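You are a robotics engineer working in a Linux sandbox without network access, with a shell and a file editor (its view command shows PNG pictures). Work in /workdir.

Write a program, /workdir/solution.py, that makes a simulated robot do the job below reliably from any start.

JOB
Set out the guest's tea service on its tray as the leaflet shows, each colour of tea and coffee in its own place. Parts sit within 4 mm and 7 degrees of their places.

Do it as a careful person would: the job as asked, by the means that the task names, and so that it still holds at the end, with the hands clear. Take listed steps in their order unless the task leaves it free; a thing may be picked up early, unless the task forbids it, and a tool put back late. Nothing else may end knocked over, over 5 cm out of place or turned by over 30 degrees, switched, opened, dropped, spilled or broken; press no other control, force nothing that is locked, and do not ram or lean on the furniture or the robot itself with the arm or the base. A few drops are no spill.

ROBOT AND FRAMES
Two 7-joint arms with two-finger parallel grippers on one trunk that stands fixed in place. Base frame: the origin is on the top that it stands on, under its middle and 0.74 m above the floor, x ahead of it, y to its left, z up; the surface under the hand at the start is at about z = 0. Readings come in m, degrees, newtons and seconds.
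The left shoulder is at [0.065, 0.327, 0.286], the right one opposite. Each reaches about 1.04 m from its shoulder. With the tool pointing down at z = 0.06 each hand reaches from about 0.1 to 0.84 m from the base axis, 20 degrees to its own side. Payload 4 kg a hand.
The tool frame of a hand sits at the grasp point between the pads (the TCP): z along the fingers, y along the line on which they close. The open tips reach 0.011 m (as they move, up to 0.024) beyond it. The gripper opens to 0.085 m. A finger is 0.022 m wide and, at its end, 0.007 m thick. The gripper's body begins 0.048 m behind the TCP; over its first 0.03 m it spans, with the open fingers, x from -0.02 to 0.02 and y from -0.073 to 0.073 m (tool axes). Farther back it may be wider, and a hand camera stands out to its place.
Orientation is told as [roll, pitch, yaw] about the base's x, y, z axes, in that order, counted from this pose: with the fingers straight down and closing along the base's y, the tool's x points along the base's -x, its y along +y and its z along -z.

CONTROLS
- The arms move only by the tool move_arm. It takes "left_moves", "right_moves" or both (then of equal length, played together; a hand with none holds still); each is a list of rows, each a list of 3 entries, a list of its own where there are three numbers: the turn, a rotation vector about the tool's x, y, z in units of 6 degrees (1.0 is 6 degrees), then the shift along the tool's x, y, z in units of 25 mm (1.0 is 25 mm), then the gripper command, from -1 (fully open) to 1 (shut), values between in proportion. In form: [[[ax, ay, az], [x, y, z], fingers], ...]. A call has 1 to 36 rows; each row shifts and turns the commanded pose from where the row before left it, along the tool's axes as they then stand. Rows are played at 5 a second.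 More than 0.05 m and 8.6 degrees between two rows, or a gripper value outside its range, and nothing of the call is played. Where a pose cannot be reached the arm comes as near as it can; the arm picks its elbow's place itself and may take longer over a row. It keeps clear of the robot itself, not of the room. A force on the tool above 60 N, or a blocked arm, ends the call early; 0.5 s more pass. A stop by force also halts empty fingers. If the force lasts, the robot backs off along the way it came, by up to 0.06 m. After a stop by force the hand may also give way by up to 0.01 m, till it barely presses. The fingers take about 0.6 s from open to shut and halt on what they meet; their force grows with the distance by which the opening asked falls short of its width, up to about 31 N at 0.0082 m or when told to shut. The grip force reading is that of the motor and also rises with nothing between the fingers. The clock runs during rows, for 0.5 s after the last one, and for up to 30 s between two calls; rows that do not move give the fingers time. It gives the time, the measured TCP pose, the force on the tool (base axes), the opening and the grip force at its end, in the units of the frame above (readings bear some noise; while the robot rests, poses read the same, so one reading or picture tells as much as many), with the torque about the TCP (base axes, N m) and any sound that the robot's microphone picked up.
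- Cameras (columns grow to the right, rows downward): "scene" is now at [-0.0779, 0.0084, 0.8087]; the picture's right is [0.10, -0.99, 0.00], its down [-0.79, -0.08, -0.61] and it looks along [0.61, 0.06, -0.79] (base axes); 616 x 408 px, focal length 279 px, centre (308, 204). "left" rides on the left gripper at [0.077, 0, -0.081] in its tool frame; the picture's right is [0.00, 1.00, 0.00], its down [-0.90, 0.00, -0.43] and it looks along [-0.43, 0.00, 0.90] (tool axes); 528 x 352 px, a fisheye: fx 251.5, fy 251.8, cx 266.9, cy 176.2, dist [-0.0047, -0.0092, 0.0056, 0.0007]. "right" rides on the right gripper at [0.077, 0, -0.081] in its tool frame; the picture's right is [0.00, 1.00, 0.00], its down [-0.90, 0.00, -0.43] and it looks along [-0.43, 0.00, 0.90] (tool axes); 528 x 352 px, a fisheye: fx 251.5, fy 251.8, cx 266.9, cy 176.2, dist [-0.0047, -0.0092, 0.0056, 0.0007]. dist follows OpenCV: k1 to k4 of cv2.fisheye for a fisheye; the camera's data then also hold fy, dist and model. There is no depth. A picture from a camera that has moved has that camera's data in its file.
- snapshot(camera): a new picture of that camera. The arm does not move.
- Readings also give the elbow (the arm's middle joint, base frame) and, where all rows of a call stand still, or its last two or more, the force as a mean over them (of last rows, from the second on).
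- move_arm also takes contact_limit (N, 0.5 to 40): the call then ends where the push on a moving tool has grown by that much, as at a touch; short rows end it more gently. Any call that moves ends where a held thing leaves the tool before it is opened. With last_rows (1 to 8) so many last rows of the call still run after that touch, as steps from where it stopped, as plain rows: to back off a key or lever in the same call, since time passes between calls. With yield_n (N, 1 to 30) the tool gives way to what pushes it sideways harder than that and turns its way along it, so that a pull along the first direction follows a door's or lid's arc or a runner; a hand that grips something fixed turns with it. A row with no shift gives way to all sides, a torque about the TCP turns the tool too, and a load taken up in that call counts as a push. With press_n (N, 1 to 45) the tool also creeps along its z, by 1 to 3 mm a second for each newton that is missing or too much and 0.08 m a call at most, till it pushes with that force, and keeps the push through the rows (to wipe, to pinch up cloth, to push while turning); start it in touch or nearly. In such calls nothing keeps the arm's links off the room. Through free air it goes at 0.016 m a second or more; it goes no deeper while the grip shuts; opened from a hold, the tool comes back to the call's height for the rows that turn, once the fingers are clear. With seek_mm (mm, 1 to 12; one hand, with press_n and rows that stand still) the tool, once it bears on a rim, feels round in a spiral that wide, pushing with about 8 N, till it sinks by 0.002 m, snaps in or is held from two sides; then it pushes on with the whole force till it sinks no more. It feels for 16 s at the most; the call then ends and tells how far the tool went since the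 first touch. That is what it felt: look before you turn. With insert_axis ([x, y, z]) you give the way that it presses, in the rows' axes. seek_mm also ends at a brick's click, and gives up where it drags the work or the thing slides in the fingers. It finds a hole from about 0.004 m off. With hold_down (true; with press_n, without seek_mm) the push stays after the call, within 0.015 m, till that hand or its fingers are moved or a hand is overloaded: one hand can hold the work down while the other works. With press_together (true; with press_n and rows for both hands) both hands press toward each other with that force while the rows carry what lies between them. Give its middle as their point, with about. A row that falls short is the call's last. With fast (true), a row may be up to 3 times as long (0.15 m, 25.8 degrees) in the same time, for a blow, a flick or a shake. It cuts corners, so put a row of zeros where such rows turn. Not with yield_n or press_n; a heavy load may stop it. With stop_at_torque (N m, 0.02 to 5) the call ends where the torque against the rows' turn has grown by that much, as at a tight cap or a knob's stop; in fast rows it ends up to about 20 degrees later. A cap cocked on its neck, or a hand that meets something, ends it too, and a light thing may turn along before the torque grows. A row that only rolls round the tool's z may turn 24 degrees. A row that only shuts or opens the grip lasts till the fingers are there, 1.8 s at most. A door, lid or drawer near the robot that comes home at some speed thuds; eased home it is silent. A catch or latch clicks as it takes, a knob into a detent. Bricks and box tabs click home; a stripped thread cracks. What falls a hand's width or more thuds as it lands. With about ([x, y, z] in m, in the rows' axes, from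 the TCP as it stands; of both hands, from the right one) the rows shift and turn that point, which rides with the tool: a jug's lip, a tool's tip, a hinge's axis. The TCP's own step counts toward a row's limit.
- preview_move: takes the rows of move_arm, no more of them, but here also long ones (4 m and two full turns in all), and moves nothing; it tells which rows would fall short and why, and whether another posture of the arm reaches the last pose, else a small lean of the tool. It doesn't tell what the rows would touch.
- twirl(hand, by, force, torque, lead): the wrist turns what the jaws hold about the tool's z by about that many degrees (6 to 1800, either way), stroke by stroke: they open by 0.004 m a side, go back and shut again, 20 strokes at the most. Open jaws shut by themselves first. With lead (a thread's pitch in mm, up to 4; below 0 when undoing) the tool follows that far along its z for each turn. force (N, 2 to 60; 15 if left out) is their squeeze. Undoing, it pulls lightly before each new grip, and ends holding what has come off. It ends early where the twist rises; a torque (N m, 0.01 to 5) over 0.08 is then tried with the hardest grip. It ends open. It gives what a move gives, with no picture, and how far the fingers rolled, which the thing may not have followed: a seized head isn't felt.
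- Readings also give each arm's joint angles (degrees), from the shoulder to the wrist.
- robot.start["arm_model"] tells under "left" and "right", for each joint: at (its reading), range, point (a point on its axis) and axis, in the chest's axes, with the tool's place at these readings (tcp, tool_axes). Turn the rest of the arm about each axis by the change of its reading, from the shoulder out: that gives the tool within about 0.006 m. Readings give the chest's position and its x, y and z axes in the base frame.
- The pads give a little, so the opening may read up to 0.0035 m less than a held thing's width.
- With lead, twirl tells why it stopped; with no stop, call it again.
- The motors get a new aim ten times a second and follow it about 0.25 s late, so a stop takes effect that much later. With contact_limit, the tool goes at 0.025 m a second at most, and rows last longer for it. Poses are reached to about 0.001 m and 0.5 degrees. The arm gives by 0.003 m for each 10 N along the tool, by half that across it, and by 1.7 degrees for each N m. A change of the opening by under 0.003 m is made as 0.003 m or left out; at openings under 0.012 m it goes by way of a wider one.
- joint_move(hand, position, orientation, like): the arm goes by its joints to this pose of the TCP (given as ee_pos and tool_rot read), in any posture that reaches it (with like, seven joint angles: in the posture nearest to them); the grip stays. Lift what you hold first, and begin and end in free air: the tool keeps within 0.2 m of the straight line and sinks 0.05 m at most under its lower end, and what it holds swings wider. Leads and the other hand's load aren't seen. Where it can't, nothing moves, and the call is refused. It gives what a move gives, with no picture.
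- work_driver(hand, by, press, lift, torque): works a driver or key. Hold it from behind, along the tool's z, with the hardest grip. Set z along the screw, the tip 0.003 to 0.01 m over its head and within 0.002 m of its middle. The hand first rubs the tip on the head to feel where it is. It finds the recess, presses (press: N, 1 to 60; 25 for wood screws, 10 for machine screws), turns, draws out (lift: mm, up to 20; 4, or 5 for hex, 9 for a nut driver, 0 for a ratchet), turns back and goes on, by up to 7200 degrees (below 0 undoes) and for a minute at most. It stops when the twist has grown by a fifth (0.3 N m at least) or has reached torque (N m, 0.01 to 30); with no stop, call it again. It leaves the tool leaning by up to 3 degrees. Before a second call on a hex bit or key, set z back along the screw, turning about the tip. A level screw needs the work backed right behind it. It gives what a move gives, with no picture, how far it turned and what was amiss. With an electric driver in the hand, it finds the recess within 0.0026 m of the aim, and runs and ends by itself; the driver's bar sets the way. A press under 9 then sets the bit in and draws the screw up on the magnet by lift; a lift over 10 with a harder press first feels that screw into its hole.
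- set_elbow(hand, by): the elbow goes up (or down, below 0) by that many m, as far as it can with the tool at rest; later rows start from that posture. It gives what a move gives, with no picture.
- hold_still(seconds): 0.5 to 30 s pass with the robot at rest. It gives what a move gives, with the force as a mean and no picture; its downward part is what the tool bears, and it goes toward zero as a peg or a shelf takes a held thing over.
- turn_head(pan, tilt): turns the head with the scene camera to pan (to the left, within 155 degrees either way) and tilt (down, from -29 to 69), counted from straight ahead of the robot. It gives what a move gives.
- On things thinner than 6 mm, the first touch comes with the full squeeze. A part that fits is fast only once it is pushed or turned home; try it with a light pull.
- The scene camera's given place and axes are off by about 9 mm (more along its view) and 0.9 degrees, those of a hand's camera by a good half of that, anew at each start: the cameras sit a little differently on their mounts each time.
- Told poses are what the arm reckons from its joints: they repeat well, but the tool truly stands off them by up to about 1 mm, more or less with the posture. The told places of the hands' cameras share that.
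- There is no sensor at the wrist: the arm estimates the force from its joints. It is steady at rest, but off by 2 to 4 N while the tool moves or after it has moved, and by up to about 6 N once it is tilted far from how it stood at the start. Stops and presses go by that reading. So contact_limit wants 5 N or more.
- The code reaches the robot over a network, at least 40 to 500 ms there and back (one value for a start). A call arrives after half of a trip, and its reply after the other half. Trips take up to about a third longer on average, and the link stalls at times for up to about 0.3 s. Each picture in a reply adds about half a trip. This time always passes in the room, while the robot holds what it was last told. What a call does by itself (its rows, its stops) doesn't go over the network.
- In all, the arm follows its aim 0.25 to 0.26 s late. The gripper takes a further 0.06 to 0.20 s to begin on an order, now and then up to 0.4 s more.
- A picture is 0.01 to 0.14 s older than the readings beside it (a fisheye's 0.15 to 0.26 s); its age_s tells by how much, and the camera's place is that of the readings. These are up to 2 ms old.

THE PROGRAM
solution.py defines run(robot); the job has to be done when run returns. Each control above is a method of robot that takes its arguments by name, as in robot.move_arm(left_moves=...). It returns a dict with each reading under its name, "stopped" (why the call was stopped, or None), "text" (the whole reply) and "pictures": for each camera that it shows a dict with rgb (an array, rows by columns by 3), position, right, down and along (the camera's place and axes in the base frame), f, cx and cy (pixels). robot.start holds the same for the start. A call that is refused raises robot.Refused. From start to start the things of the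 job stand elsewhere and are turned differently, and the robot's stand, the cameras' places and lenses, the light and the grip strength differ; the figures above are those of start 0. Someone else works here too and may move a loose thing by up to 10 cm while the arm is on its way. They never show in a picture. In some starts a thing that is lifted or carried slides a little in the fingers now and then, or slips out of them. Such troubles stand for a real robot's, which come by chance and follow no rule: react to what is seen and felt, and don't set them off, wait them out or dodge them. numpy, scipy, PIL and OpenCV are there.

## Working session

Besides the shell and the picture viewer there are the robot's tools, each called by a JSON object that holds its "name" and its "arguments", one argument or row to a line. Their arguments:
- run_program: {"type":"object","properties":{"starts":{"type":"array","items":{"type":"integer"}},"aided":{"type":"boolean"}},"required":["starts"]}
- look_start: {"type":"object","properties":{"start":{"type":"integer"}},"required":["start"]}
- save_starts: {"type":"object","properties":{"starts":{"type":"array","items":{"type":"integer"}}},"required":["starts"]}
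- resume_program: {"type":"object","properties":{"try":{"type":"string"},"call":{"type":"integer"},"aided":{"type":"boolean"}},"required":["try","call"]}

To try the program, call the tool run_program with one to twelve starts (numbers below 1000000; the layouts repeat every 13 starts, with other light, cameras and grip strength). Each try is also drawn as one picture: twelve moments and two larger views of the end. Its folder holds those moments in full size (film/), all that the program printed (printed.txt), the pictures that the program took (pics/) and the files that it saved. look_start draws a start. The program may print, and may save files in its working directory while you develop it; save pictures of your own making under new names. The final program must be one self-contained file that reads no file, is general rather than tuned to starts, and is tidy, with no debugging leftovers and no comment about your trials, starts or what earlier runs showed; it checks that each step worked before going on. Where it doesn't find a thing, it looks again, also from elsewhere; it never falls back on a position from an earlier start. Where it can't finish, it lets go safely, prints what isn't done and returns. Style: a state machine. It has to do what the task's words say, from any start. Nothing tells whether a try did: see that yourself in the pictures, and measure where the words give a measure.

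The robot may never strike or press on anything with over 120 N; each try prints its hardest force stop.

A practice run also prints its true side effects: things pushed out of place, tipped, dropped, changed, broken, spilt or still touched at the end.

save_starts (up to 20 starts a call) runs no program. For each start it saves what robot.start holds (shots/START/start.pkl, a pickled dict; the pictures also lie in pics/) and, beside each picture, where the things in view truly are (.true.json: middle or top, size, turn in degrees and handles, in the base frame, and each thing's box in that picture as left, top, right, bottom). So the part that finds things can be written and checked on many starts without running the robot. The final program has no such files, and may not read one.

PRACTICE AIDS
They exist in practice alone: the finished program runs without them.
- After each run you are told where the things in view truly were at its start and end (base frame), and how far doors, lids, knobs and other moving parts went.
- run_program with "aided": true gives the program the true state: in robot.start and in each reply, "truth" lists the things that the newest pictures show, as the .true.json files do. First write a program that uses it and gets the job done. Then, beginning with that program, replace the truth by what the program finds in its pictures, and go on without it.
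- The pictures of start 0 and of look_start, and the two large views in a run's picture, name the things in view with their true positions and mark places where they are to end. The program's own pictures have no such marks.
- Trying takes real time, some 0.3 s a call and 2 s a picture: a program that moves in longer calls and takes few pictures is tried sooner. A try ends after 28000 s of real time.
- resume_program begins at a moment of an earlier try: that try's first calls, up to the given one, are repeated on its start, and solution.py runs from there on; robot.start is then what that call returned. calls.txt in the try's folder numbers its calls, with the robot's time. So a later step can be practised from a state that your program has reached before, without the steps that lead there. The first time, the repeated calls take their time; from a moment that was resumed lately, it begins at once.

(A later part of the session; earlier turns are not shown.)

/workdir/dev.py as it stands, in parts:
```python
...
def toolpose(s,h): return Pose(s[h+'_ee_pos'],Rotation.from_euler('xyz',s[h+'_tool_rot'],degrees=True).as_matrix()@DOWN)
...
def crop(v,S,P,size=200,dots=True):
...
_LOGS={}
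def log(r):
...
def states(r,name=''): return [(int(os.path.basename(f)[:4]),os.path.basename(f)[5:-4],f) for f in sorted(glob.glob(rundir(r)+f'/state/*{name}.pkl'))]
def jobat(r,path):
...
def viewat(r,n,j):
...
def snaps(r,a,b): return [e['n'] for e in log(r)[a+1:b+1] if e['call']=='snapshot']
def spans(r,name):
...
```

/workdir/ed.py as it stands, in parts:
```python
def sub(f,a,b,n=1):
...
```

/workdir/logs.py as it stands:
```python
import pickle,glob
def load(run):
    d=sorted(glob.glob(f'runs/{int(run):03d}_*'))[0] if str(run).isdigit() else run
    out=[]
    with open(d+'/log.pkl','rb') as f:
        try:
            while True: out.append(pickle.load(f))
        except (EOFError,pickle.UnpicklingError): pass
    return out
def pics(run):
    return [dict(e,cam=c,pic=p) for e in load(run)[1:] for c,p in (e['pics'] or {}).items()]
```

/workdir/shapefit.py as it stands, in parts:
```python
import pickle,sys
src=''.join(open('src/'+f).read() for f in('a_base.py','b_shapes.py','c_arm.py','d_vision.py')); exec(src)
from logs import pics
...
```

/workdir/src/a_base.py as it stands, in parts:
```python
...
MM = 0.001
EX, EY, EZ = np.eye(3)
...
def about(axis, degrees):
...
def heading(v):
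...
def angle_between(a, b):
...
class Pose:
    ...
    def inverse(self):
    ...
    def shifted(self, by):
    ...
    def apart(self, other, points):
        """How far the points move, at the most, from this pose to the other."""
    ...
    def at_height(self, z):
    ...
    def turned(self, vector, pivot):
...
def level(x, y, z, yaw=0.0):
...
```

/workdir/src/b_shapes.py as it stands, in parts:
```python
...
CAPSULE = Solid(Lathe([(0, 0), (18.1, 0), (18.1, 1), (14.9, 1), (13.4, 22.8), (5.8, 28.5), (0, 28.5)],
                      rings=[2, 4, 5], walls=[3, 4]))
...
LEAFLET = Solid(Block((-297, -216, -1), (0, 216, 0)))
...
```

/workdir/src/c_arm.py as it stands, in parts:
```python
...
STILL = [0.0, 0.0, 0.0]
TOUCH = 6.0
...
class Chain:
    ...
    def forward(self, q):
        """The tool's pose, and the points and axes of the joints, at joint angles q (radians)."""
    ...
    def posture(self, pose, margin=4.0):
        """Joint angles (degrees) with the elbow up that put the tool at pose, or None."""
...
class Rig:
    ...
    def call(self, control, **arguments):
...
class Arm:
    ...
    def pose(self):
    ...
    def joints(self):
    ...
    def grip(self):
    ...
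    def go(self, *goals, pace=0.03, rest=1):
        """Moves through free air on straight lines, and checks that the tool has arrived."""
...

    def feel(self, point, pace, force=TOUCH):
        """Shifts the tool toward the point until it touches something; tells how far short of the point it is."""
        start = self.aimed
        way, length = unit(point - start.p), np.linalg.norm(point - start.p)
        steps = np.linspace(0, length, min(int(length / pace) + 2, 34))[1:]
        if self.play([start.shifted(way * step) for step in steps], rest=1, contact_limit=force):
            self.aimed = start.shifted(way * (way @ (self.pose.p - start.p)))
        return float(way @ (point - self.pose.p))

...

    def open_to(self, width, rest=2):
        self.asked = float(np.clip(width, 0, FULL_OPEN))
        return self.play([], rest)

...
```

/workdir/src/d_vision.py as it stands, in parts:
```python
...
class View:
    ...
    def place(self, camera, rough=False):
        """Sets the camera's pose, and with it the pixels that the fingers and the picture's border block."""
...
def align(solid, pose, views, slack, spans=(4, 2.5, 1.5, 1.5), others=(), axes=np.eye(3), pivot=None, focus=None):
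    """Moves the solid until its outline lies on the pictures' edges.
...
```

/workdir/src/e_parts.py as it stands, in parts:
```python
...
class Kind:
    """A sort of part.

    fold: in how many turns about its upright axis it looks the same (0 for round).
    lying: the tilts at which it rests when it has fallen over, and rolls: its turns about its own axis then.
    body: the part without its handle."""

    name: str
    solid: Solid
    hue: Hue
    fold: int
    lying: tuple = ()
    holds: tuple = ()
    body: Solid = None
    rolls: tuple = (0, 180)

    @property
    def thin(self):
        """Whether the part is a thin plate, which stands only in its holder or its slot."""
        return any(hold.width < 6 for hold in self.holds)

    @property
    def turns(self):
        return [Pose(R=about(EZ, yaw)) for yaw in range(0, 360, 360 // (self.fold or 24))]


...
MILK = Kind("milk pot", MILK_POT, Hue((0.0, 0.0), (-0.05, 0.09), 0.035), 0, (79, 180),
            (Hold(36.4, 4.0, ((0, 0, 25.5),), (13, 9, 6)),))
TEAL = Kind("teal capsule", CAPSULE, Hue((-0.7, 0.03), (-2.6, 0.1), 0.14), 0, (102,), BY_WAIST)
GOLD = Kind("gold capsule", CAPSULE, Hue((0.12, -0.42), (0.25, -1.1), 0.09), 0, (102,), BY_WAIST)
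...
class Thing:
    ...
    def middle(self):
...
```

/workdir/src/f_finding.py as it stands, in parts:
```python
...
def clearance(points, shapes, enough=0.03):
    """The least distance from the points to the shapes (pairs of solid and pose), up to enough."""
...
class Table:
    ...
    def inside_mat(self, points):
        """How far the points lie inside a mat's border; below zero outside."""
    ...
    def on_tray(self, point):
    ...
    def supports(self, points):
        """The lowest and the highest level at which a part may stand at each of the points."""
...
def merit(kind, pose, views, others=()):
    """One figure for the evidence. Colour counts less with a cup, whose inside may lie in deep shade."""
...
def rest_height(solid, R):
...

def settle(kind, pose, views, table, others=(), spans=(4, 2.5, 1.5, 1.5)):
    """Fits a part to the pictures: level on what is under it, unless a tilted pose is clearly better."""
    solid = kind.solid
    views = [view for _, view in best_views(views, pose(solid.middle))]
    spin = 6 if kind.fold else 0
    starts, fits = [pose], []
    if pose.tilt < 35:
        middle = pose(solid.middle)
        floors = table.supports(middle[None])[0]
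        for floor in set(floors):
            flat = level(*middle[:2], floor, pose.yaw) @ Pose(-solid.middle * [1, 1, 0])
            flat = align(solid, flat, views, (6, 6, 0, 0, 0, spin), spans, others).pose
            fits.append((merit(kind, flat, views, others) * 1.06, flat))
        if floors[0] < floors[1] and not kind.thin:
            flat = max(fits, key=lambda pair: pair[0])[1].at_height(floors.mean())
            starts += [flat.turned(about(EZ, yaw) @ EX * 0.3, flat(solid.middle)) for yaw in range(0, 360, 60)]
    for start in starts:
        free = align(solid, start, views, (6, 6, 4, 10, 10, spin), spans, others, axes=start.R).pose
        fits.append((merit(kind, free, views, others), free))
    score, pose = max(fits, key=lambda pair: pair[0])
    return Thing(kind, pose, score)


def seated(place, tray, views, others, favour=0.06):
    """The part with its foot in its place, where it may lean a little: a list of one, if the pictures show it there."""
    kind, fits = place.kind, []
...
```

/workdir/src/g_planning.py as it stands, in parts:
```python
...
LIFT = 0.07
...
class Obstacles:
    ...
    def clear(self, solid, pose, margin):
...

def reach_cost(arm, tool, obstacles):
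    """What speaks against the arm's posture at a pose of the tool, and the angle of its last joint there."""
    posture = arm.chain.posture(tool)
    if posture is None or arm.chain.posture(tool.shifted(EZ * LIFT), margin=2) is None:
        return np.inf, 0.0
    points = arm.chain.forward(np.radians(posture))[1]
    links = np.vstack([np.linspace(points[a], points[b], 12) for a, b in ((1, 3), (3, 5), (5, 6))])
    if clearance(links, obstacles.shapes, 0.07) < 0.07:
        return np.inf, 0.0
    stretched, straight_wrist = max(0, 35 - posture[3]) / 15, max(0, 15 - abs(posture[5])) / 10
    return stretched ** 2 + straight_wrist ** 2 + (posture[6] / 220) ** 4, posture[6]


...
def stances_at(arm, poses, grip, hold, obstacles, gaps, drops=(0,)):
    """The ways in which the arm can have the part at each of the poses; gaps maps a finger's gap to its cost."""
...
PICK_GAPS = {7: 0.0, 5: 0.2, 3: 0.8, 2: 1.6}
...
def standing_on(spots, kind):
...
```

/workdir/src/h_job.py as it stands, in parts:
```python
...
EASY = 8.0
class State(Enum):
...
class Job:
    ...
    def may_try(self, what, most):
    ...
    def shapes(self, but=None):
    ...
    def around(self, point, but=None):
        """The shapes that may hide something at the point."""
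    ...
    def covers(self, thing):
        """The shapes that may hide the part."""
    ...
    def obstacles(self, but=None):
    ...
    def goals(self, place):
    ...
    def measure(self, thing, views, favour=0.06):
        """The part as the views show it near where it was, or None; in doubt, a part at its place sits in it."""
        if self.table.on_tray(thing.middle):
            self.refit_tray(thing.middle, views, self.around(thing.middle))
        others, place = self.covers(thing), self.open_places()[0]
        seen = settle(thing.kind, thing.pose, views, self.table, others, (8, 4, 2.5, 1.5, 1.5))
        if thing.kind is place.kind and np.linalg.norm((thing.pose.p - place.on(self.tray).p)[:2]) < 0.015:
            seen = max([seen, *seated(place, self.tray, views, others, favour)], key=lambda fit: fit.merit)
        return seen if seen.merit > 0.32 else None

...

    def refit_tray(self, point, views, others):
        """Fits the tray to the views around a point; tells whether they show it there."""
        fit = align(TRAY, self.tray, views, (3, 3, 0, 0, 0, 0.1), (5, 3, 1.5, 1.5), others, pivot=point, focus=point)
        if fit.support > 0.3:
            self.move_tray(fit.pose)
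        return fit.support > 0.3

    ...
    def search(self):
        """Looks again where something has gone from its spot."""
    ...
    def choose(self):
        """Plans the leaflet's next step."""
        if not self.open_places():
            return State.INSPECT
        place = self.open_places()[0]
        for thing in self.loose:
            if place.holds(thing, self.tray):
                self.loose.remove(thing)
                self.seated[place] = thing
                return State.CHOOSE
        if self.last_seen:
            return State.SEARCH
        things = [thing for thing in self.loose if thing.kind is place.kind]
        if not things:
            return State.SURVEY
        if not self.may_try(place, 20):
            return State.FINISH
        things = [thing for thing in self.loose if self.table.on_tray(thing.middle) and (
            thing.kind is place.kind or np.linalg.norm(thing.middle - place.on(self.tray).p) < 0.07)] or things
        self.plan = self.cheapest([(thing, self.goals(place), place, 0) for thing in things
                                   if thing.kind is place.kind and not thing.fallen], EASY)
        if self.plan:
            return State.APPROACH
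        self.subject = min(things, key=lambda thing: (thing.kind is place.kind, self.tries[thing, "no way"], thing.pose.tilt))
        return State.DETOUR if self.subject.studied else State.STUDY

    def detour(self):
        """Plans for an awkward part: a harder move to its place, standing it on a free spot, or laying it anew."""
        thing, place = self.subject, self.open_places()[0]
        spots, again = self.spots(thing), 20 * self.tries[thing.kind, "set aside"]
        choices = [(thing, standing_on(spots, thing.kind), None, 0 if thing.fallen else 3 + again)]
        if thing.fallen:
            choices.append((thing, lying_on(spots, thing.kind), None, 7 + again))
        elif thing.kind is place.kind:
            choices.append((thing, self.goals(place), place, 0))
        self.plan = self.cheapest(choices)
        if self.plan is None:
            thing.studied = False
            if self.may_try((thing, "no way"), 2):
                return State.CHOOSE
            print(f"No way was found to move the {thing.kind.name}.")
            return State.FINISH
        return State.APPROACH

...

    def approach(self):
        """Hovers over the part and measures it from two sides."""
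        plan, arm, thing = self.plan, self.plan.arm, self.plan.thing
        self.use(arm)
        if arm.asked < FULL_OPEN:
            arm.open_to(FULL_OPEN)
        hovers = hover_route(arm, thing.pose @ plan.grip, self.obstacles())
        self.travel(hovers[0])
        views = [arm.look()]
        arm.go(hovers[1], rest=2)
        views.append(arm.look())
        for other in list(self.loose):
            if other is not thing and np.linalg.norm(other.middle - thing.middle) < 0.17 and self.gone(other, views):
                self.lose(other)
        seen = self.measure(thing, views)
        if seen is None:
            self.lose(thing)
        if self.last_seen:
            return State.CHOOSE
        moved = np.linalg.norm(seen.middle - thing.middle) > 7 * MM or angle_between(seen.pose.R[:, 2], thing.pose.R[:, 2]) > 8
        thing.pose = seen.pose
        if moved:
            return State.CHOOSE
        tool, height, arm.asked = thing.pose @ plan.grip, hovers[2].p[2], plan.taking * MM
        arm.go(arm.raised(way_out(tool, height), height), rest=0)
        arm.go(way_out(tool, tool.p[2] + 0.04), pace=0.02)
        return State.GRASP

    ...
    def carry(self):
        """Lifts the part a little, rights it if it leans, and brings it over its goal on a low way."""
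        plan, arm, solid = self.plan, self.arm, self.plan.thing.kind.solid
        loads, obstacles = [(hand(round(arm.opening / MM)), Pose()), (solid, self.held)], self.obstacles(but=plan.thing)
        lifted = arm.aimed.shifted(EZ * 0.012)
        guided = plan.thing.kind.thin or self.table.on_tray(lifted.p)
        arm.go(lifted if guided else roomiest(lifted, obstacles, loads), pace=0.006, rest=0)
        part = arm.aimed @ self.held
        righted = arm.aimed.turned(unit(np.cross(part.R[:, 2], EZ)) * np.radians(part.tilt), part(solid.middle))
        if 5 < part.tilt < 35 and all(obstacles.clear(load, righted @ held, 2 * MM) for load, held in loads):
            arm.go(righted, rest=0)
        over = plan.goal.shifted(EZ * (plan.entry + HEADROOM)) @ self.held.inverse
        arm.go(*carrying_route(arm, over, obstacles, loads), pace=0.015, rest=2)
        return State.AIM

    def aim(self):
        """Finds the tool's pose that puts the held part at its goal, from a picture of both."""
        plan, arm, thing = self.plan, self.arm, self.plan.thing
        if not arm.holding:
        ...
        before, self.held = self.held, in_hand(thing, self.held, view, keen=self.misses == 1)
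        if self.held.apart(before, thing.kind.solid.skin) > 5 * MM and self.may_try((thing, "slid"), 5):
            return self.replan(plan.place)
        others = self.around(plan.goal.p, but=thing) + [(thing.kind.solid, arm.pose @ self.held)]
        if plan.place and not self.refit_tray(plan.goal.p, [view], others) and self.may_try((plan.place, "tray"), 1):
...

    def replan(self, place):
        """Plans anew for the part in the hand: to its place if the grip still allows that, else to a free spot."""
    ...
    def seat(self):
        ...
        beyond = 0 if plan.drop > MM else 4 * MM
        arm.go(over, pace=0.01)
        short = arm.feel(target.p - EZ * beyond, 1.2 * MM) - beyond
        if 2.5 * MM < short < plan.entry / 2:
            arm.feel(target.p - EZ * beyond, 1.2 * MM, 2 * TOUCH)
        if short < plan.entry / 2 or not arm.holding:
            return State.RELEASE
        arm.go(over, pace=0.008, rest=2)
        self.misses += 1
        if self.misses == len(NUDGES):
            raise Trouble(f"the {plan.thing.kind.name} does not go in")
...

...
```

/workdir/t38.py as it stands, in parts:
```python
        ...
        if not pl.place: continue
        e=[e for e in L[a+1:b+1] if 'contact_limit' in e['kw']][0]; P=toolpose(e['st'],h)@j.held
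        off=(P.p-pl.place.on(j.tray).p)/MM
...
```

```bash
cd /workdir && cat > lean.py <<'E'
# lean.py GLOB : contacts of the links, and least link clearances to the leaflet
from dev import *
import re
for d in sorted(glob.glob('runs/'+sys.argv[1])):
    try: L=load(d); S=states(d[5:]); j=jobat(d[5:],S[-1][2])
    except Exception as e: continue
    if j.table is None: continue
    rows=[]
    for e in L[1:]:
        t=e.get('text') or ''; m=re.search(r'the (\w+ [\w ]+) (leant|struck|hit|ramm)[^.]*?\d+ N',t)
        if e['call']=='snapshot': continue
        best=(1,)
        for a in j.arms:
            q=np.array(e['st'][a.side+'_joint angles']); pts=a.chain.forward(np.radians(q))[1]
            for nm,(x,y) in zip(('upper','fore','wrist'),((1,3),(3,5),(5,6))):
                best=min(best,(clearance(np.linspace(pts[x],pts[y],30),[(LEAFLET,j.table.leaflet)],.2),nm,q.round().tolist()))
        rows.append((round(best[0]/MM),e['n'],best[1],best[2][:4],m.group(0) if m else ''))
    rows.sort(); print(d[5:],'least',rows[0][:4],'| free least',min(r[0] for r in rows if not r[4]),'|',[(r[0],r[1],r[4][-26:]) for r in rows if r[4]])
    import dev; dev._LOGS.clear()
E
python3 lean.py '02[0-3]*'
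```

```text
020_start10 least (81, 110, 'upper', [14.0, 63.0, -4.0, 24.0]) | free least 81 | []
021_start1 least (110, 61, 'fore', [58.0, 51.0, 37.0, 134.0]) | free least 110 | []
022_start28 least (71, 288, 'upper', [16.0, 70.0, 37.0, 52.0]) | free least 71 | []
022_start30 least (72, 295, 'upper', [-33.0, 72.0, 2.0, 22.0]) | free least 72 | []
022_start32 least (71, 267, 'upper', [-72.0, 82.0, -52.0, 66.0]) | free least 71 | []
022_start33 least (78, 425, 'upper', [16.0, 62.0, 1.0, 40.0]) | free least 78 | []
023_start39 least (86, 329, 'upper', [38.0, 68.0, -2.0, 21.0]) | free least 86 | []
023_start40 least (41, 308, 'upper', [-27.0, 83.0, 42.0, 1.0]) | free least 70 | [(41, 308, 't on something, up to 53 N'), (49, 309, 't on something, up to 53 N'), (50, 310, 'nt on something, up to 6 N'), (51, 307, 't on something, up to 12 N'), (84, 311, 'nt on something, up to 8 N')]
023_start41 least (72, 308, 'upper', [17.0, 70.0, 38.0, 53.0]) | free least 72 | []
023_start44 least (67, 432, 'upper', [23.0, 71.0, 2.0, 21.0]) | free least 67 | []
023_start47 least (74, 431, 'upper', [21.0, 71.0, -1.0, 21.0]) | free least 74 | []
023_start48 least (53, 270, 'upper', [-34.0, 81.0, 1.0, 2.0]) | free least 53 | []
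023_start49 least (77, 183, 'upper', [-48.0, 72.0, 1.0, 22.0]) | free least 77 | []
023_start50 least (86, 442, 'upper', [18.0, 71.0, 0.0, 22.0]) | free least 86 | []
023_start51 least (103, 148, 'upper', [-33.0, 60.0, 3.0, 29.0]) | free least 103 | []
```

```bash
cd /workdir && cat > t41.py <<'E'
from dev import *
ims=[]
def desc(P,S): return f"{(P(S.middle)/MM).round(1)} t{P.tilt:.0f}@{heading(P.R[:,2]):.0f} low{P(S.skin)[:,2].min()/MM:.1f}"
for r,truth in (('022_start28',(.712,.736,.019)),('023_start41',(.712,.736,.019)),('022_start30',(.632,.736,.019)),('023_start47',(.726,.709,.019)),('023_start48',(.721,.788,.020)),('023_start40',(.722,.721,.02))):
    for a,b,f,l in spans(r,'approach'):
        j=jobat(r,f); th=j.plan.thing
        if np.linalg.norm((th.middle-truth)[:2])>.012: continue
        V=[viewat(r,n,j) for n in snaps(r,a,b)]; o=j.covers(th); s=j.measure(th,V); S=th.kind.solid
        P=s.pose; g=P.shifted(-EZ*P(S.skin)[:,2].min()); g=align(S,g,V,(6,6,0,0,0,0),(8,4,2.5,1.5,1.5),o).pose
        print(r[4:],a,truth,'|',desc(P,S),round(s.merit,2),'| grounded',desc(g,S),round(merit(th.kind,g,V,o),2),'in mat',(j.table.inside_mat(th.middle[None])/MM).round(1))
        if r=='023_start48' and not ims: ims=[crop(v,S,P,260,d) for v in V for d in (0,1)]
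    import dev; dev._LOGS.clear()
r='023_start41'; a,b,f,l=spans(r,'inspect')[0]; j=jobat(r,f); V=[viewat(r,n,j) for n in snaps(r,a,b)]
j.refit_tray(j.tray([.05,.11,0]),V,j.shapes())
for pl,th in j.seated.items():
    if pl.kind in(GOLD,TEAL,MILK):
        o=j.covers(th); s=settle(th.kind,th.pose,V,j.table,o); t=seated(pl,j.tray,V,o,-.06)
        print(th.kind.name,'free',desc(j.tray.inverse@s.pose,th.kind.solid),round(s.merit,2),'seated',round(t[0].merit,2) if t else None)
pl=[p for p in j.seated if p.kind is GOLD]
ims+=[crop(v,CAPSULE,j.tray@level(.1,.086,.007),260,0) for v in V]+[crop(V[2],CAPSULE,j.tray@level(.1,.139,.007),260,0)]
cv2.imwrite('v/a.png',np.vstack([np.hstack(ims[:4]),np.hstack(ims[4:])]))
E
python3 t41.py
```

```text
start28 265 (0.712, 0.736, 0.019) | [711.7 736.7  20.8] t19@83 low1.5 0.67 | grounded [711.5 736.7  19.3] t19@83 low0.0 0.66 in mat [-10.5]
start28 271 (0.712, 0.736, 0.019) | [711.9 736.1  20.8] t19@85 low1.4 0.73 | grounded [711.8 735.7  19.4] t19@85 low0.0 0.72 in mat [-13.5]
start41 285 (0.712, 0.736, 0.019) | [711.5 736.7  20.2] t19@83 low0.9 0.68 | grounded [711.4 736.8  19.3] t19@83 low0.0 0.68 in mat [-13.2]
start41 291 (0.712, 0.736, 0.019) | [711.7 735.8  19.7] t19@83 low0.3 0.76 | grounded [711.7 735.7  19.4] t19@83 low0.0 0.76 in mat [-16.6]
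start30 290 (0.632, 0.736, 0.019) | [631.3 736.3  20.7] t19@90 low1.3 0.69 | grounded [631.4 735.8  19.4] t19@90 low0.0 0.68 in mat [-15.6]
start47 275 (0.726, 0.709, 0.019) | [725.6 708.2  20.7] t20@-0 low1.1 0.72 | grounded [725.3 708.2  19.6] t20@-0 low0.0 0.71 in mat [-13.5]
start48 263 (0.721, 0.788, 0.02) | [716.9 789.4  26.5] t7@71 low10.1 0.62 | grounded [714.2 789.2  16.4] t7@71 low0.0 0.55 in mat [-7.5]
start48 277 (0.721, 0.788, 0.02) | [718.2 791.6  20. ] t21@-0 low0.3 0.74 | grounded [718.2 791.5  19.8] t21@-0 low0.0 0.73 in mat [-8.6]
start48 284 (0.721, 0.788, 0.02) | [718.  791.9  20.3] t21@-0 low0.5 0.68 | grounded [717.9 791.9  19.9] t21@-0 low0.0 0.68 in mat [-9.9]
start40 293 (0.722, 0.721, 0.02) | [721.6 721.4  21.7] t13@-33 low3.8 0.73 | grounded [720.4 721.5  17.8] t13@-33 low0.0 0.69 in mat [-12.2]
start40 299 (0.722, 0.721, 0.02) | [722.6 721.7  21.3] t17@-11 low2.4 0.77 | grounded [721.9 722.1  18.9] t17@-11 low0.0 0.75 in mat [-13.5]
start40 309 (0.722, 0.721, 0.02) | [723.  722.8  20.5] t19@-1 low1.1 0.75 | grounded [722.8 722.7  19.3] t19@-1 low0.0 0.75 in mat [-14.6]
milk pot free [ 4.  84.4 20.5] t0@-34 low7.5 0.82 seated 0.78
milk pot free [  3.6 142.8  20.5] t21@-92 low3.5 0.81 seated 0.75
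teal capsule free [52.7 86.2 21.7] t0@-34 low7.5 0.75 seated 0.71
teal capsule free [ 52.5 139.8  21.7] t0@-33 low7.5 0.71 seated 0.67
gold capsule free [99.4 85.7 27.2] t11@-168 low9.7 0.68 seated 0.65
gold capsule free [100.9 138.3  21.7] t0@-34 low7.5 0.68 seated 0.63
```

View /workdir/v/a.png

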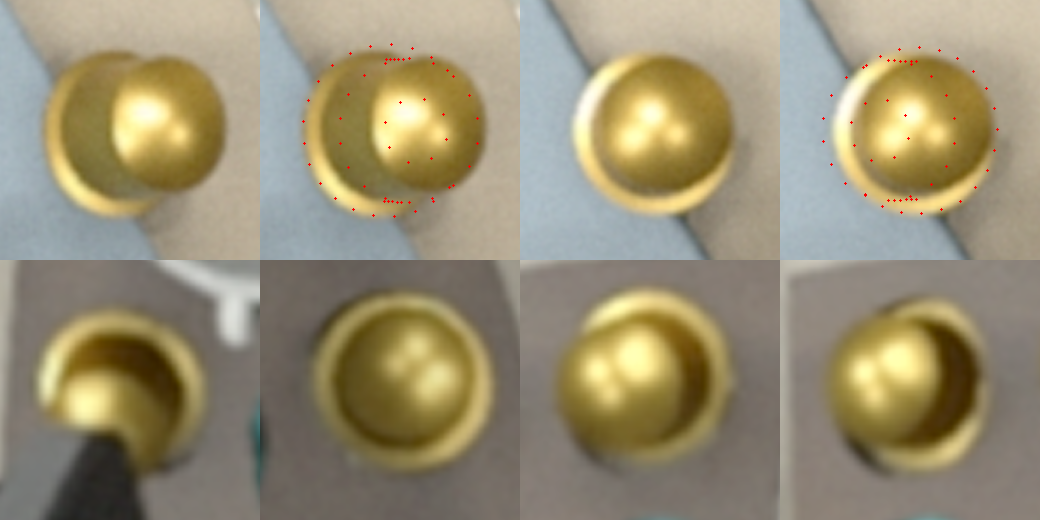

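```bash
cd /workdir && cat > t42.py <<'E'
from dev import *
D={}
for d in sorted(glob.glob('runs/'+sys.argv[1])):
    r=d[5:]; L=log(r)
    for (a,b,f,l) in spans(r,'seat'):
        if 'RELEASE' not in l: continue
        j=jobat(r,f); h=j.arm.side; pl=j.plan
        if not pl.place or pl.drop>MM: continue
        es=[e for e in L[a+1:b+1] if 'contact_limit' in e['kw']]
        s=[round((toolpose(e['st'],h).p[2]-j.target.p[2])/MM,1) for e in es]
        dz=((j.held@pl.grip).inverse.p@pl.grip.R[:,2]*0+((j.target@j.held).p[2]-(j.target@pl.grip.inverse).p[2]))/MM
        D.setdefault(pl.thing.kind.name,[]).append((s[0],s,r[9:],a,round(angle_between(j.target.R[:,2],-EZ)),round(float(dz),1),bool(es[0]['stopped'])))
    import dev; dev._LOGS.clear()
for k,v in D.items():
    x=np.array([e[0] for e in v]); print(k.ljust(14),len(v),np.percentile(x,[0,10,50,90]).round(1),[(e[1],'s'+e[2],e[3],f'lean{e[4]}',f'dz{e[5]}') for e in v if e[0]>1.6 or not e[6]])
E
python3 t42.py '02[23]*' | sed 's/np.float64//g; s/[()]//g'
```

```text
lower divider  13 [-0.2 -0.1  0.1  2. ] [[2.0], 's39', 47, 'lean0', 'dz-0.3', [2.0], 's49', 47, 'lean0', 'dz-0.6', [1.8], 's51', 47, 'lean0', 'dz0.1']
upper divider  13 [-0.5 -0.3  0.1  1.6] [[1.9], 's28', 68, 'lean0', 'dz-0.3', [8.3, 8.3], 's50', 68, 'lean0', 'dz-0.6']
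breakfast tea  13 [-0.5 -0.3  0.1  0.2] [[-0.5], 's32', 93, 'lean0', 'dz-0.9', [0.4], 's40', 160, 'lean0', 'dz-0.3', [-0.2], 's47', 98, 'lean0', 'dz-0.8', [0.1], 's48', 85, 'lean0', 'dz-0.3']
mint tea       13 [-0.4 -0.3 -0.1  0.1] [[-0.3], 's32', 115, 'lean0', 'dz-0.9', [-0.0], 's47', 119, 'lean0', 'dz-1.0', [-0.2], 's51', 110, 'lean0', 'dz-0.4']
milk pot       24 [-0.6 -0.2 -0.   0.3] [[-0.6], 's32', 196, 'lean10', 'dz-0.2', [-0.0], 's49', 194, 'lean10', 'dz-0.1']
teal capsule   24 [-0.2 -0.1  0.   0.9] [[2.8, 2.9], 's28', 215, 'lean0', 'dz-0.2', [2.5, 2.0], 's40', 325, 'lean32', 'dz1.4']
gold capsule   24 [-0.3 -0.1  0.1  2.2] [[3.6, 3.3], 's28', 286, 'lean34', 'dz2.5', [3.1, 3.1], 's41', 277, 'lean0', 'dz-0.6', [2.7, 2.6], 's41', 306, 'lean33', 'dz2.8', [-0.1], 's49', 257, 'lean10', 'dz-0.4', [0.1], 's50', 271, 'lean0', 'dz-0.7']
water bottle   24 [-0.2 -0.1 -0.   0.2] [[2.1], 's50', 316, 'lean10', 'dz-11.2']
welcome card   12 [-4.4 -0.8 -0.5 -0.4] [[-4.4], 's32', 422, 'lean0', 'dz-0.8']
saucer         24 [1.4 1.5 1.7 2. ] [[1.8], 's28', 371, 'lean2', 'dz1.2', [2.3], 's28', 395, 'lean3', 'dz0.8', [2.0], 's30', 419, 'lean1', 'dz2.0', [1.8], 's30', 443, 'lean2', 'dz1.4', [1.7], 's32', 445, 'lean1', 'dz2.1', [1.8], 's33', 370, 'lean1', 'dz2.0', [1.8], 's39', 365, 'lean1', 'dz2.0', [2.1], 's39', 389, 'lean0', 'dz2.6', [1.9], 's40', 464, 'lean2', 'dz1.6', [1.7], 's40', 488, 'lean2', 'dz1.7', [1.9], 's41', 393, 'lean2', 'dz1.7', [1.7], 's41', 417, 'lean1', 'dz2.2', [1.7], 's47', 376, 'lean1', 'dz2.5', [1.7], 's48', 438, 'lean2', 'dz1.3', [2.0], 's49', 410, 'lean1', 'dz1.8', [1.7], 's49', 434, 'lean1', 'dz1.9', [1.7], 's50', 406, 'lean0', 'dz1.8', [1.8], 's50', 430, 'lean0', 'dz2.4']
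cup            24 [-1.1 -0.3  0.2  1.4] [[2.2], 's28', 419, 'lean8', 'dz3.6', [-0.3], 's30', 464, 'lean0', 'dz-0.5', [1.9], 's39', 410, 'lean0', 'dz-0.2']
```

```bash
cd /workdir && python3 - <<'E'
from ed import sub
# settle
sub('f_finding.py','''def settle(kind, pose, views, table, others=(), spans=(4, 2.5, 1.5, 1.5)):
    """Fits a part to the pictures: level on what is under it, unless a tilted pose is clearly better."""
''','''def afloat(solid, pose, table):
    """How far the part's lowest point lies over the levels at which it may rest there, or under them."""
    skin = pose(solid.skin)
    lowest = skin[skin[:, 2].argmin()]
    low, high = table.supports(lowest[None])[0]
    return lowest[2] - np.clip(lowest[2], low, low if 5 < pose.tilt < 35 and not table.on_tray(lowest) else high)


def settle(kind, pose, views, table, others=(), spans=(4, 2.5, 1.5, 1.5)):
    """Fits a part to the pictures: level on what is under it, unless a tilted pose is clearly better."""
''')
sub('f_finding.py','''            flat = max(fits, key=lambda pair: pair[0])[1].at_height(floors.mean())
            starts += [flat.turned(about(EZ, yaw) @ EX * 0.3, flat(solid.middle)) for yaw in range(0, 360, 60)]
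    for start in starts:
        free = align(solid, start, views, (6, 6, 4, 10, 10, spin), spans, others, axes=start.R).pose
        fits.append((merit(kind, free, views, others), free))
''','''            flat = max(fits, key=lambda pair: pair[0])[1]
            for yaw in range(0, 360, 45):
                astride = flat.turned(about(EZ, yaw) @ EX * (floors[1] - floors[0]) / solid.reach * 0.7, flat(solid.middle))
                astride = astride.at_height(floors[0] + rest_height(solid, astride.R))
                starts.append(align(solid, astride, views, (6, 6, 0, 0, 0, 0), spans, others).pose)
    for start in starts:
        free = align(solid, start, views, (6, 6, 4, 10, 10, spin), spans if start is pose else spans[-3:], others,
                     axes=start.R).pose
        doubt = np.clip(15 * (abs(afloat(solid, free, table)) - 2 * MM), 0, 0.12)
        fits.append((merit(kind, free, views, others) * (1 - doubt), free))
''')
# seat
sub('c_arm.py','''    def feel(self, point, pace, force=TOUCH):
        """Shifts the tool toward the point until it touches something; tells how far short of the point it is."""
        start = self.aimed
''','''    def feel(self, point, pace, force=TOUCH, aside=STILL):
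        """Shifts the tool toward the point until it touches something; tells how far short of the point it is.

        The whole way may be laid a little aside."""
        start, point = self.aimed.shifted(aside), point + aside
''')
sub('g_planning.py','''    @property
    def drop(self):''','''    @property
    def leeway(self):
        """How far short of its goal the part may stop; in a shallow pocket it would then hang on the rim."""
        return 2.2 * MM if self.entry < 10 * MM else self.entry / 2

    @property
    def drop(self):''')
sub('h_job.py','''        arm.go(over, pace=0.01)
        short = arm.feel(target.p - EZ * beyond, 1.2 * MM) - beyond
        if 2.5 * MM < short < plan.entry / 2:
            arm.feel(target.p - EZ * beyond, 1.2 * MM, 2 * TOUCH)
        if short < plan.entry / 2 or not arm.holding:
            return State.RELEASE
''','''        arm.go(over, pace=0.01)
        if arm.feel(target.p + EZ * (plan.entry + 3 * MM), 1.2 * MM) < 1.5 * MM:
            arm.feel(target.p - EZ * beyond, 1.2 * MM, aside=(target.p - arm.pose.p) * [1, 1, 0])
        short = arm.pose.p[2] - max(target.p[2], min((plan.goal @ plan.grip).p[2], target.p[2] + 2.5 * MM))
        if 2.5 * MM < short < plan.leeway:
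            arm.feel(arm.aimed.p - EZ * (short + beyond), 1.2 * MM, 2 * TOUCH)
        if short < plan.leeway or not arm.holding:
            return State.RELEASE
''')
# reach re-check
sub('h_job.py','''        thing.pose = seen.pose
        if moved:
            return State.CHOOSE
''','''        thing.pose = seen.pose
        if moved or not stances_at(arm, [thing.pose], plan.grip, plan.hold, self.obstacles(but=thing), PICK_GAPS):
            return State.CHOOSE
''')
# leaning parts are first stood level
sub('e_parts.py','''    @property
    def middle(self):''','''    @property
    def upright(self):
        return self.pose.tilt < 9

    @property
    def middle(self):''')
sub('h_job.py',"if thing.kind is place.kind and not thing.fallen], EASY)","if thing.kind is place.kind and thing.upright], EASY)")
sub('h_job.py',"""        choices = [(thing, standing_on(spots, thing.kind), None, 0 if thing.fallen else 3 + again)]
""","""        choices = [(thing, standing_on(spots, thing.kind), None, 0 if thing.fallen else 3 * thing.upright + again)]
""")
sub('h_job.py',"""            choices.append((thing, self.goals(place), place, 0))
""","""            choices.append((thing, self.goals(place), place, 0 if thing.upright else 8))
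""")
# tray refit knows everything that hides it
sub('h_job.py','''    def refit_tray(self, point, views, others):
        """Fits the tray to the views around a point; tells whether they show it there."""
''','''    def refit_tray(self, point, views, others):
        """Fits the tray to the views around a point; tells whether they show it there."""
        others = [(solid, pose) for solid, pose in others if np.linalg.norm(pose.p - self.tray.p) < 0.3]
''')
sub('h_job.py',"self.refit_tray(thing.middle, views, self.around(thing.middle))","self.refit_tray(thing.middle, views, self.shapes())")
sub('h_job.py',"others = self.around(plan.goal.p, but=thing) + [(thing.kind.solid, arm.pose @ self.held)]","others = self.shapes(but=thing) + [(thing.kind.solid, arm.pose @ self.held)]")
# elbow guard
sub('g_planning.py','''def reach_cost(arm, tool, obstacles):''','''def links_clear(arm, joints, obstacles):
    """Whether the arm's links keep well off everything at these joint angles."""
    points = arm.chain.forward(np.radians(joints))[1]
    links = np.vstack([np.linspace(points[a], points[b], 12) for a, b in ((1, 3), (3, 5), (5, 6))])
    return clearance(links, obstacles.shapes, 0.07) >= 0.07


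def reach_cost(arm, tool, obstacles):''')
sub('g_planning.py','''    if posture is None or arm.chain.posture(tool.shifted(EZ * LIFT), margin=2) is None:
        return np.inf, 0.0
    points = arm.chain.forward(np.radians(posture))[1]
    links = np.vstack([np.linspace(points[a], points[b], 12) for a, b in ((1, 3), (3, 5), (5, 6))])
    if clearance(links, obstacles.shapes, 0.07) < 0.07:
        return np.inf, 0.0
''','''    if (posture is None or arm.chain.posture(tool.shifted(EZ * LIFT), margin=2) is None
            or not links_clear(arm, posture, obstacles)):
        return np.inf, 0.0
''')
sub('c_arm.py','''    def open_to(self, width, rest=2):''','''    def lift_elbow(self):
        self.rig.call("set_elbow", hand=self.side, by=0.2)

    def open_to(self, width, rest=2):''')
sub('h_job.py','''pace=0.015, rest=2)
        return State.AIM
''','''pace=0.015, rest=2)
        if abs(arm.joints[2]) > 15 and not links_clear(arm, arm.joints, obstacles):
            arm.lift_elbow()
        return State.AIM
''')
sub('h_job.py',"""        if self.held.apart(before, thing.kind.solid.skin) > 5 * MM and self.may_try((thing, "slid"), 5):
            return self.replan(plan.place)
""","""        slid = self.held.apart(before, thing.kind.solid.skin) > 5 * MM
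        awkward = reach_cost(arm, plan.goal @ self.held.inverse, self.obstacles(but=thing))[0] == np.inf
        if (slid or awkward) and self.may_try((thing, "slid"), 5):
            return self.replan(plan.place)
""")
E
sed -i 's/^r=.023_start41.; a,b.*/raise SystemExit/' t41.py; python3 t41.py; cat t2.py | head -40; cat e4.py
```

```text
start28 265 (0.712, 0.736, 0.019) | [711.8 736.7  20.8] t18@83 low1.6 0.67 | grounded [711.5 736.6  19.2] t18@83 low0.0 0.66 in mat [-10.5]
start28 271 (0.712, 0.736, 0.019) | [711.8 736.1  20.7] t20@86 low1.3 0.72 | grounded [711.8 735.7  19.4] t20@86 low0.0 0.72 in mat [-13.5]
start41 285 (0.712, 0.736, 0.019) | [711.5 736.7  20.1] t19@84 low0.8 0.68 | grounded [711.4 736.7  19.3] t19@84 low0.0 0.68 in mat [-13.2]
start41 291 (0.712, 0.736, 0.019) | [711.7 735.8  19.7] t19@83 low0.3 0.76 | grounded [711.7 735.7  19.4] t19@83 low0.0 0.76 in mat [-16.6]
start30 290 (0.632, 0.736, 0.019) | [631.3 736.3  20.7] t19@89 low1.3 0.69 | grounded [631.4 735.8  19.3] t19@89 low0.0 0.68 in mat [-15.6]
start47 275 (0.726, 0.709, 0.019) | [725.6 708.2  20.7] t20@-0 low1.1 0.72 | grounded [725.3 708.2  19.6] t20@-0 low0.0 0.71 in mat [-13.5]
start48 263 (0.721, 0.788, 0.02) | [719.7 787.4  20.4] t21@0 low0.5 0.75 | grounded [719.7 787.4  19.8] t21@0 low0.0 0.75 in mat [-7.5]
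start48 277 (0.721, 0.788, 0.02) | [718.2 791.5  20.1] t21@-1 low0.2 0.72 | grounded [718.2 791.5  19.8] t21@-1 low0.0 0.72 in mat [-8.6]
start48 284 (0.721, 0.788, 0.02) | [718.  791.9  20.3] t22@-2 low0.3 0.67 | grounded [718.  791.8  20. ] t22@-2 low0.0 0.67 in mat [-9.9]
start40 293 (0.722, 0.721, 0.02) | [722.7 722.7  19.5] t19@-1 low0.2 0.76 | grounded [722.6 722.8  19.3] t19@-1 low0.0 0.76 in mat [-12.2]
start40 299 (0.722, 0.721, 0.02) | [722.6 721.7  21.3] t17@-11 low2.4 0.76 | grounded [721.9 722.1  18.9] t17@-11 low0.0 0.75 in mat [-13.5]
start40 309 (0.722, 0.721, 0.02) | [723.  722.8  20.5] t19@-1 low1.1 0.75 | grounded [722.8 722.7  19.3] t19@-1 low0.0 0.75 in mat [-14.6]
from dev import *
from multiprocessing import Pool
ALL=[LOWER,UPPER,BREAKFAST,MINT,CAMOMILE,BERRY,MILK,MILK,TEAL,TEAL,GOLD,GOLD,WELCOME,WATER,WATER,PLATE,PLATE,COFFEE_CUP,COFFEE_CUP]
def job(d):
    cv2.setNumThreads(1)
    V,tray,T=survey(d); t0=time.time(); o=''
    tb=Table(tray,[v for v in V if v.tag!='cal']); t1=time.time()
    F=detect(ALL,V,tb,[]); w=list(ALL)
    for f in F: w.remove(f.kind)
    tb.map_clutter(V,F)
    o+=f"{d[-7:]} {t1-t0:.1f}+{time.time()-t1:.1f}s missing {[k.name for k in w]} mats {[(m.pieces[0].half[:2]*2).round(3).tolist() for m,p in tb.mats]}\n"
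    R=[]
    for f in F:
        t=min(T,key=lambda t:np.linalg.norm(f.middle-t['centre'])); e=np.linalg.norm(f.middle-t['centre'])/MM
        R.append((f.kind.name,f.merit))
        if f.pose.tilt>0 or 3.5<e<20 or(e>=20 and f.kind not in(MILK,TEAL)) or (f.kind.fold and abs(wrap(f.pose.yaw-t['yaw'],360/f.kind.fold))>4): o+=f"    {f.kind.name} {f.middle.round(3)} tilt {f.pose.tilt:.0f} yaw {f.pose.yaw:.0f} m {f.merit:.2f}"+(f" | err {e:.1f} tilt {t['tilt']} yaw {t['yaw']}\n" if e<20 else "\n")
    false=[(g.kind.name,g.merit) for g in [] if not any(overlap(g,f) for f in F)]
    M=np.full(tb.size+(3,),40,np.uint8); M[tb.top]=(150,190,210); M[tb.under(tb.mats,0)]=(200,150,100); M[tb.under([(TRAY,tray)],0)]=(40,60,100); M[tb.behind_leaflet]=230; M[tb.index(tb.clutter)]=(0,0,255)
    M[tb.under([f.shape for f in F],0)]=(0,160,0)
    pickle.dump([(ALL.index(f.kind),f.pose.p,f.pose.R) for f in F],open(d+'/found.pkl','wb'))
    return o,R,false,M[::-1,::-1].copy()
if __name__=='__main__':
    with Pool(2) as p: res=p.map(job,[SURV[int(i)] for i in sys.argv[1:]] or SURV,1)
    print(''.join(r[0] for r in res))
    for n in dict.fromkeys(k.name for k in ALL):
        a=np.array([x[1] for r in res for x in r[1] if x[0]==n]); b=sorted([x[1] for r in res for x in r[2] if x[0]==n])[-3:]
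        if len(a): print(n.ljust(14),np.percentile(a,[0,10,50]).round(2),'false',np.array(b).round(2).tolist())
    mont([r[3] for r in res],3,'v/a.png')

def _job(robot,d,f):
    if 'arm_model' not in robot.start: robot.start['arm_model']=_pk.load(open('/workdir/runs/016_start0/log.pkl','rb'))['start']['arm_model']
    j=_restore(Job(robot),f'/workdir/runs/{d}/state/{f}.pkl')
    if not j.bystanders:
        j.bystanders=[Thing(k,j.tray@P) for k,P in zip(BYSTANDERS,(level(-.016,-.547,0),level(.162,-.501,0,95),level(.162,-.595,0)))]
        c=j.table.clutter; j.table.clutter=c[~j.table.under([t.shape for t in j.things()],.012)[j.table.index(c)]]
    return j
def _go(j,state):
    while state is not State.DONE:
        try: state = getattr(j, state.name.lower())()
        except Exception as trouble:
            print(f"{state.name.lower()}: {trouble}")
            state = State.RECOVER if j.may_try("recover", 4) else State.FINISH
def run(robot):
    import json
    d,f=open('/workdir/resume.txt').read().split()[:2]
    j=_job(robot,d,f); _go(j,State[f[5:].upper()])
```

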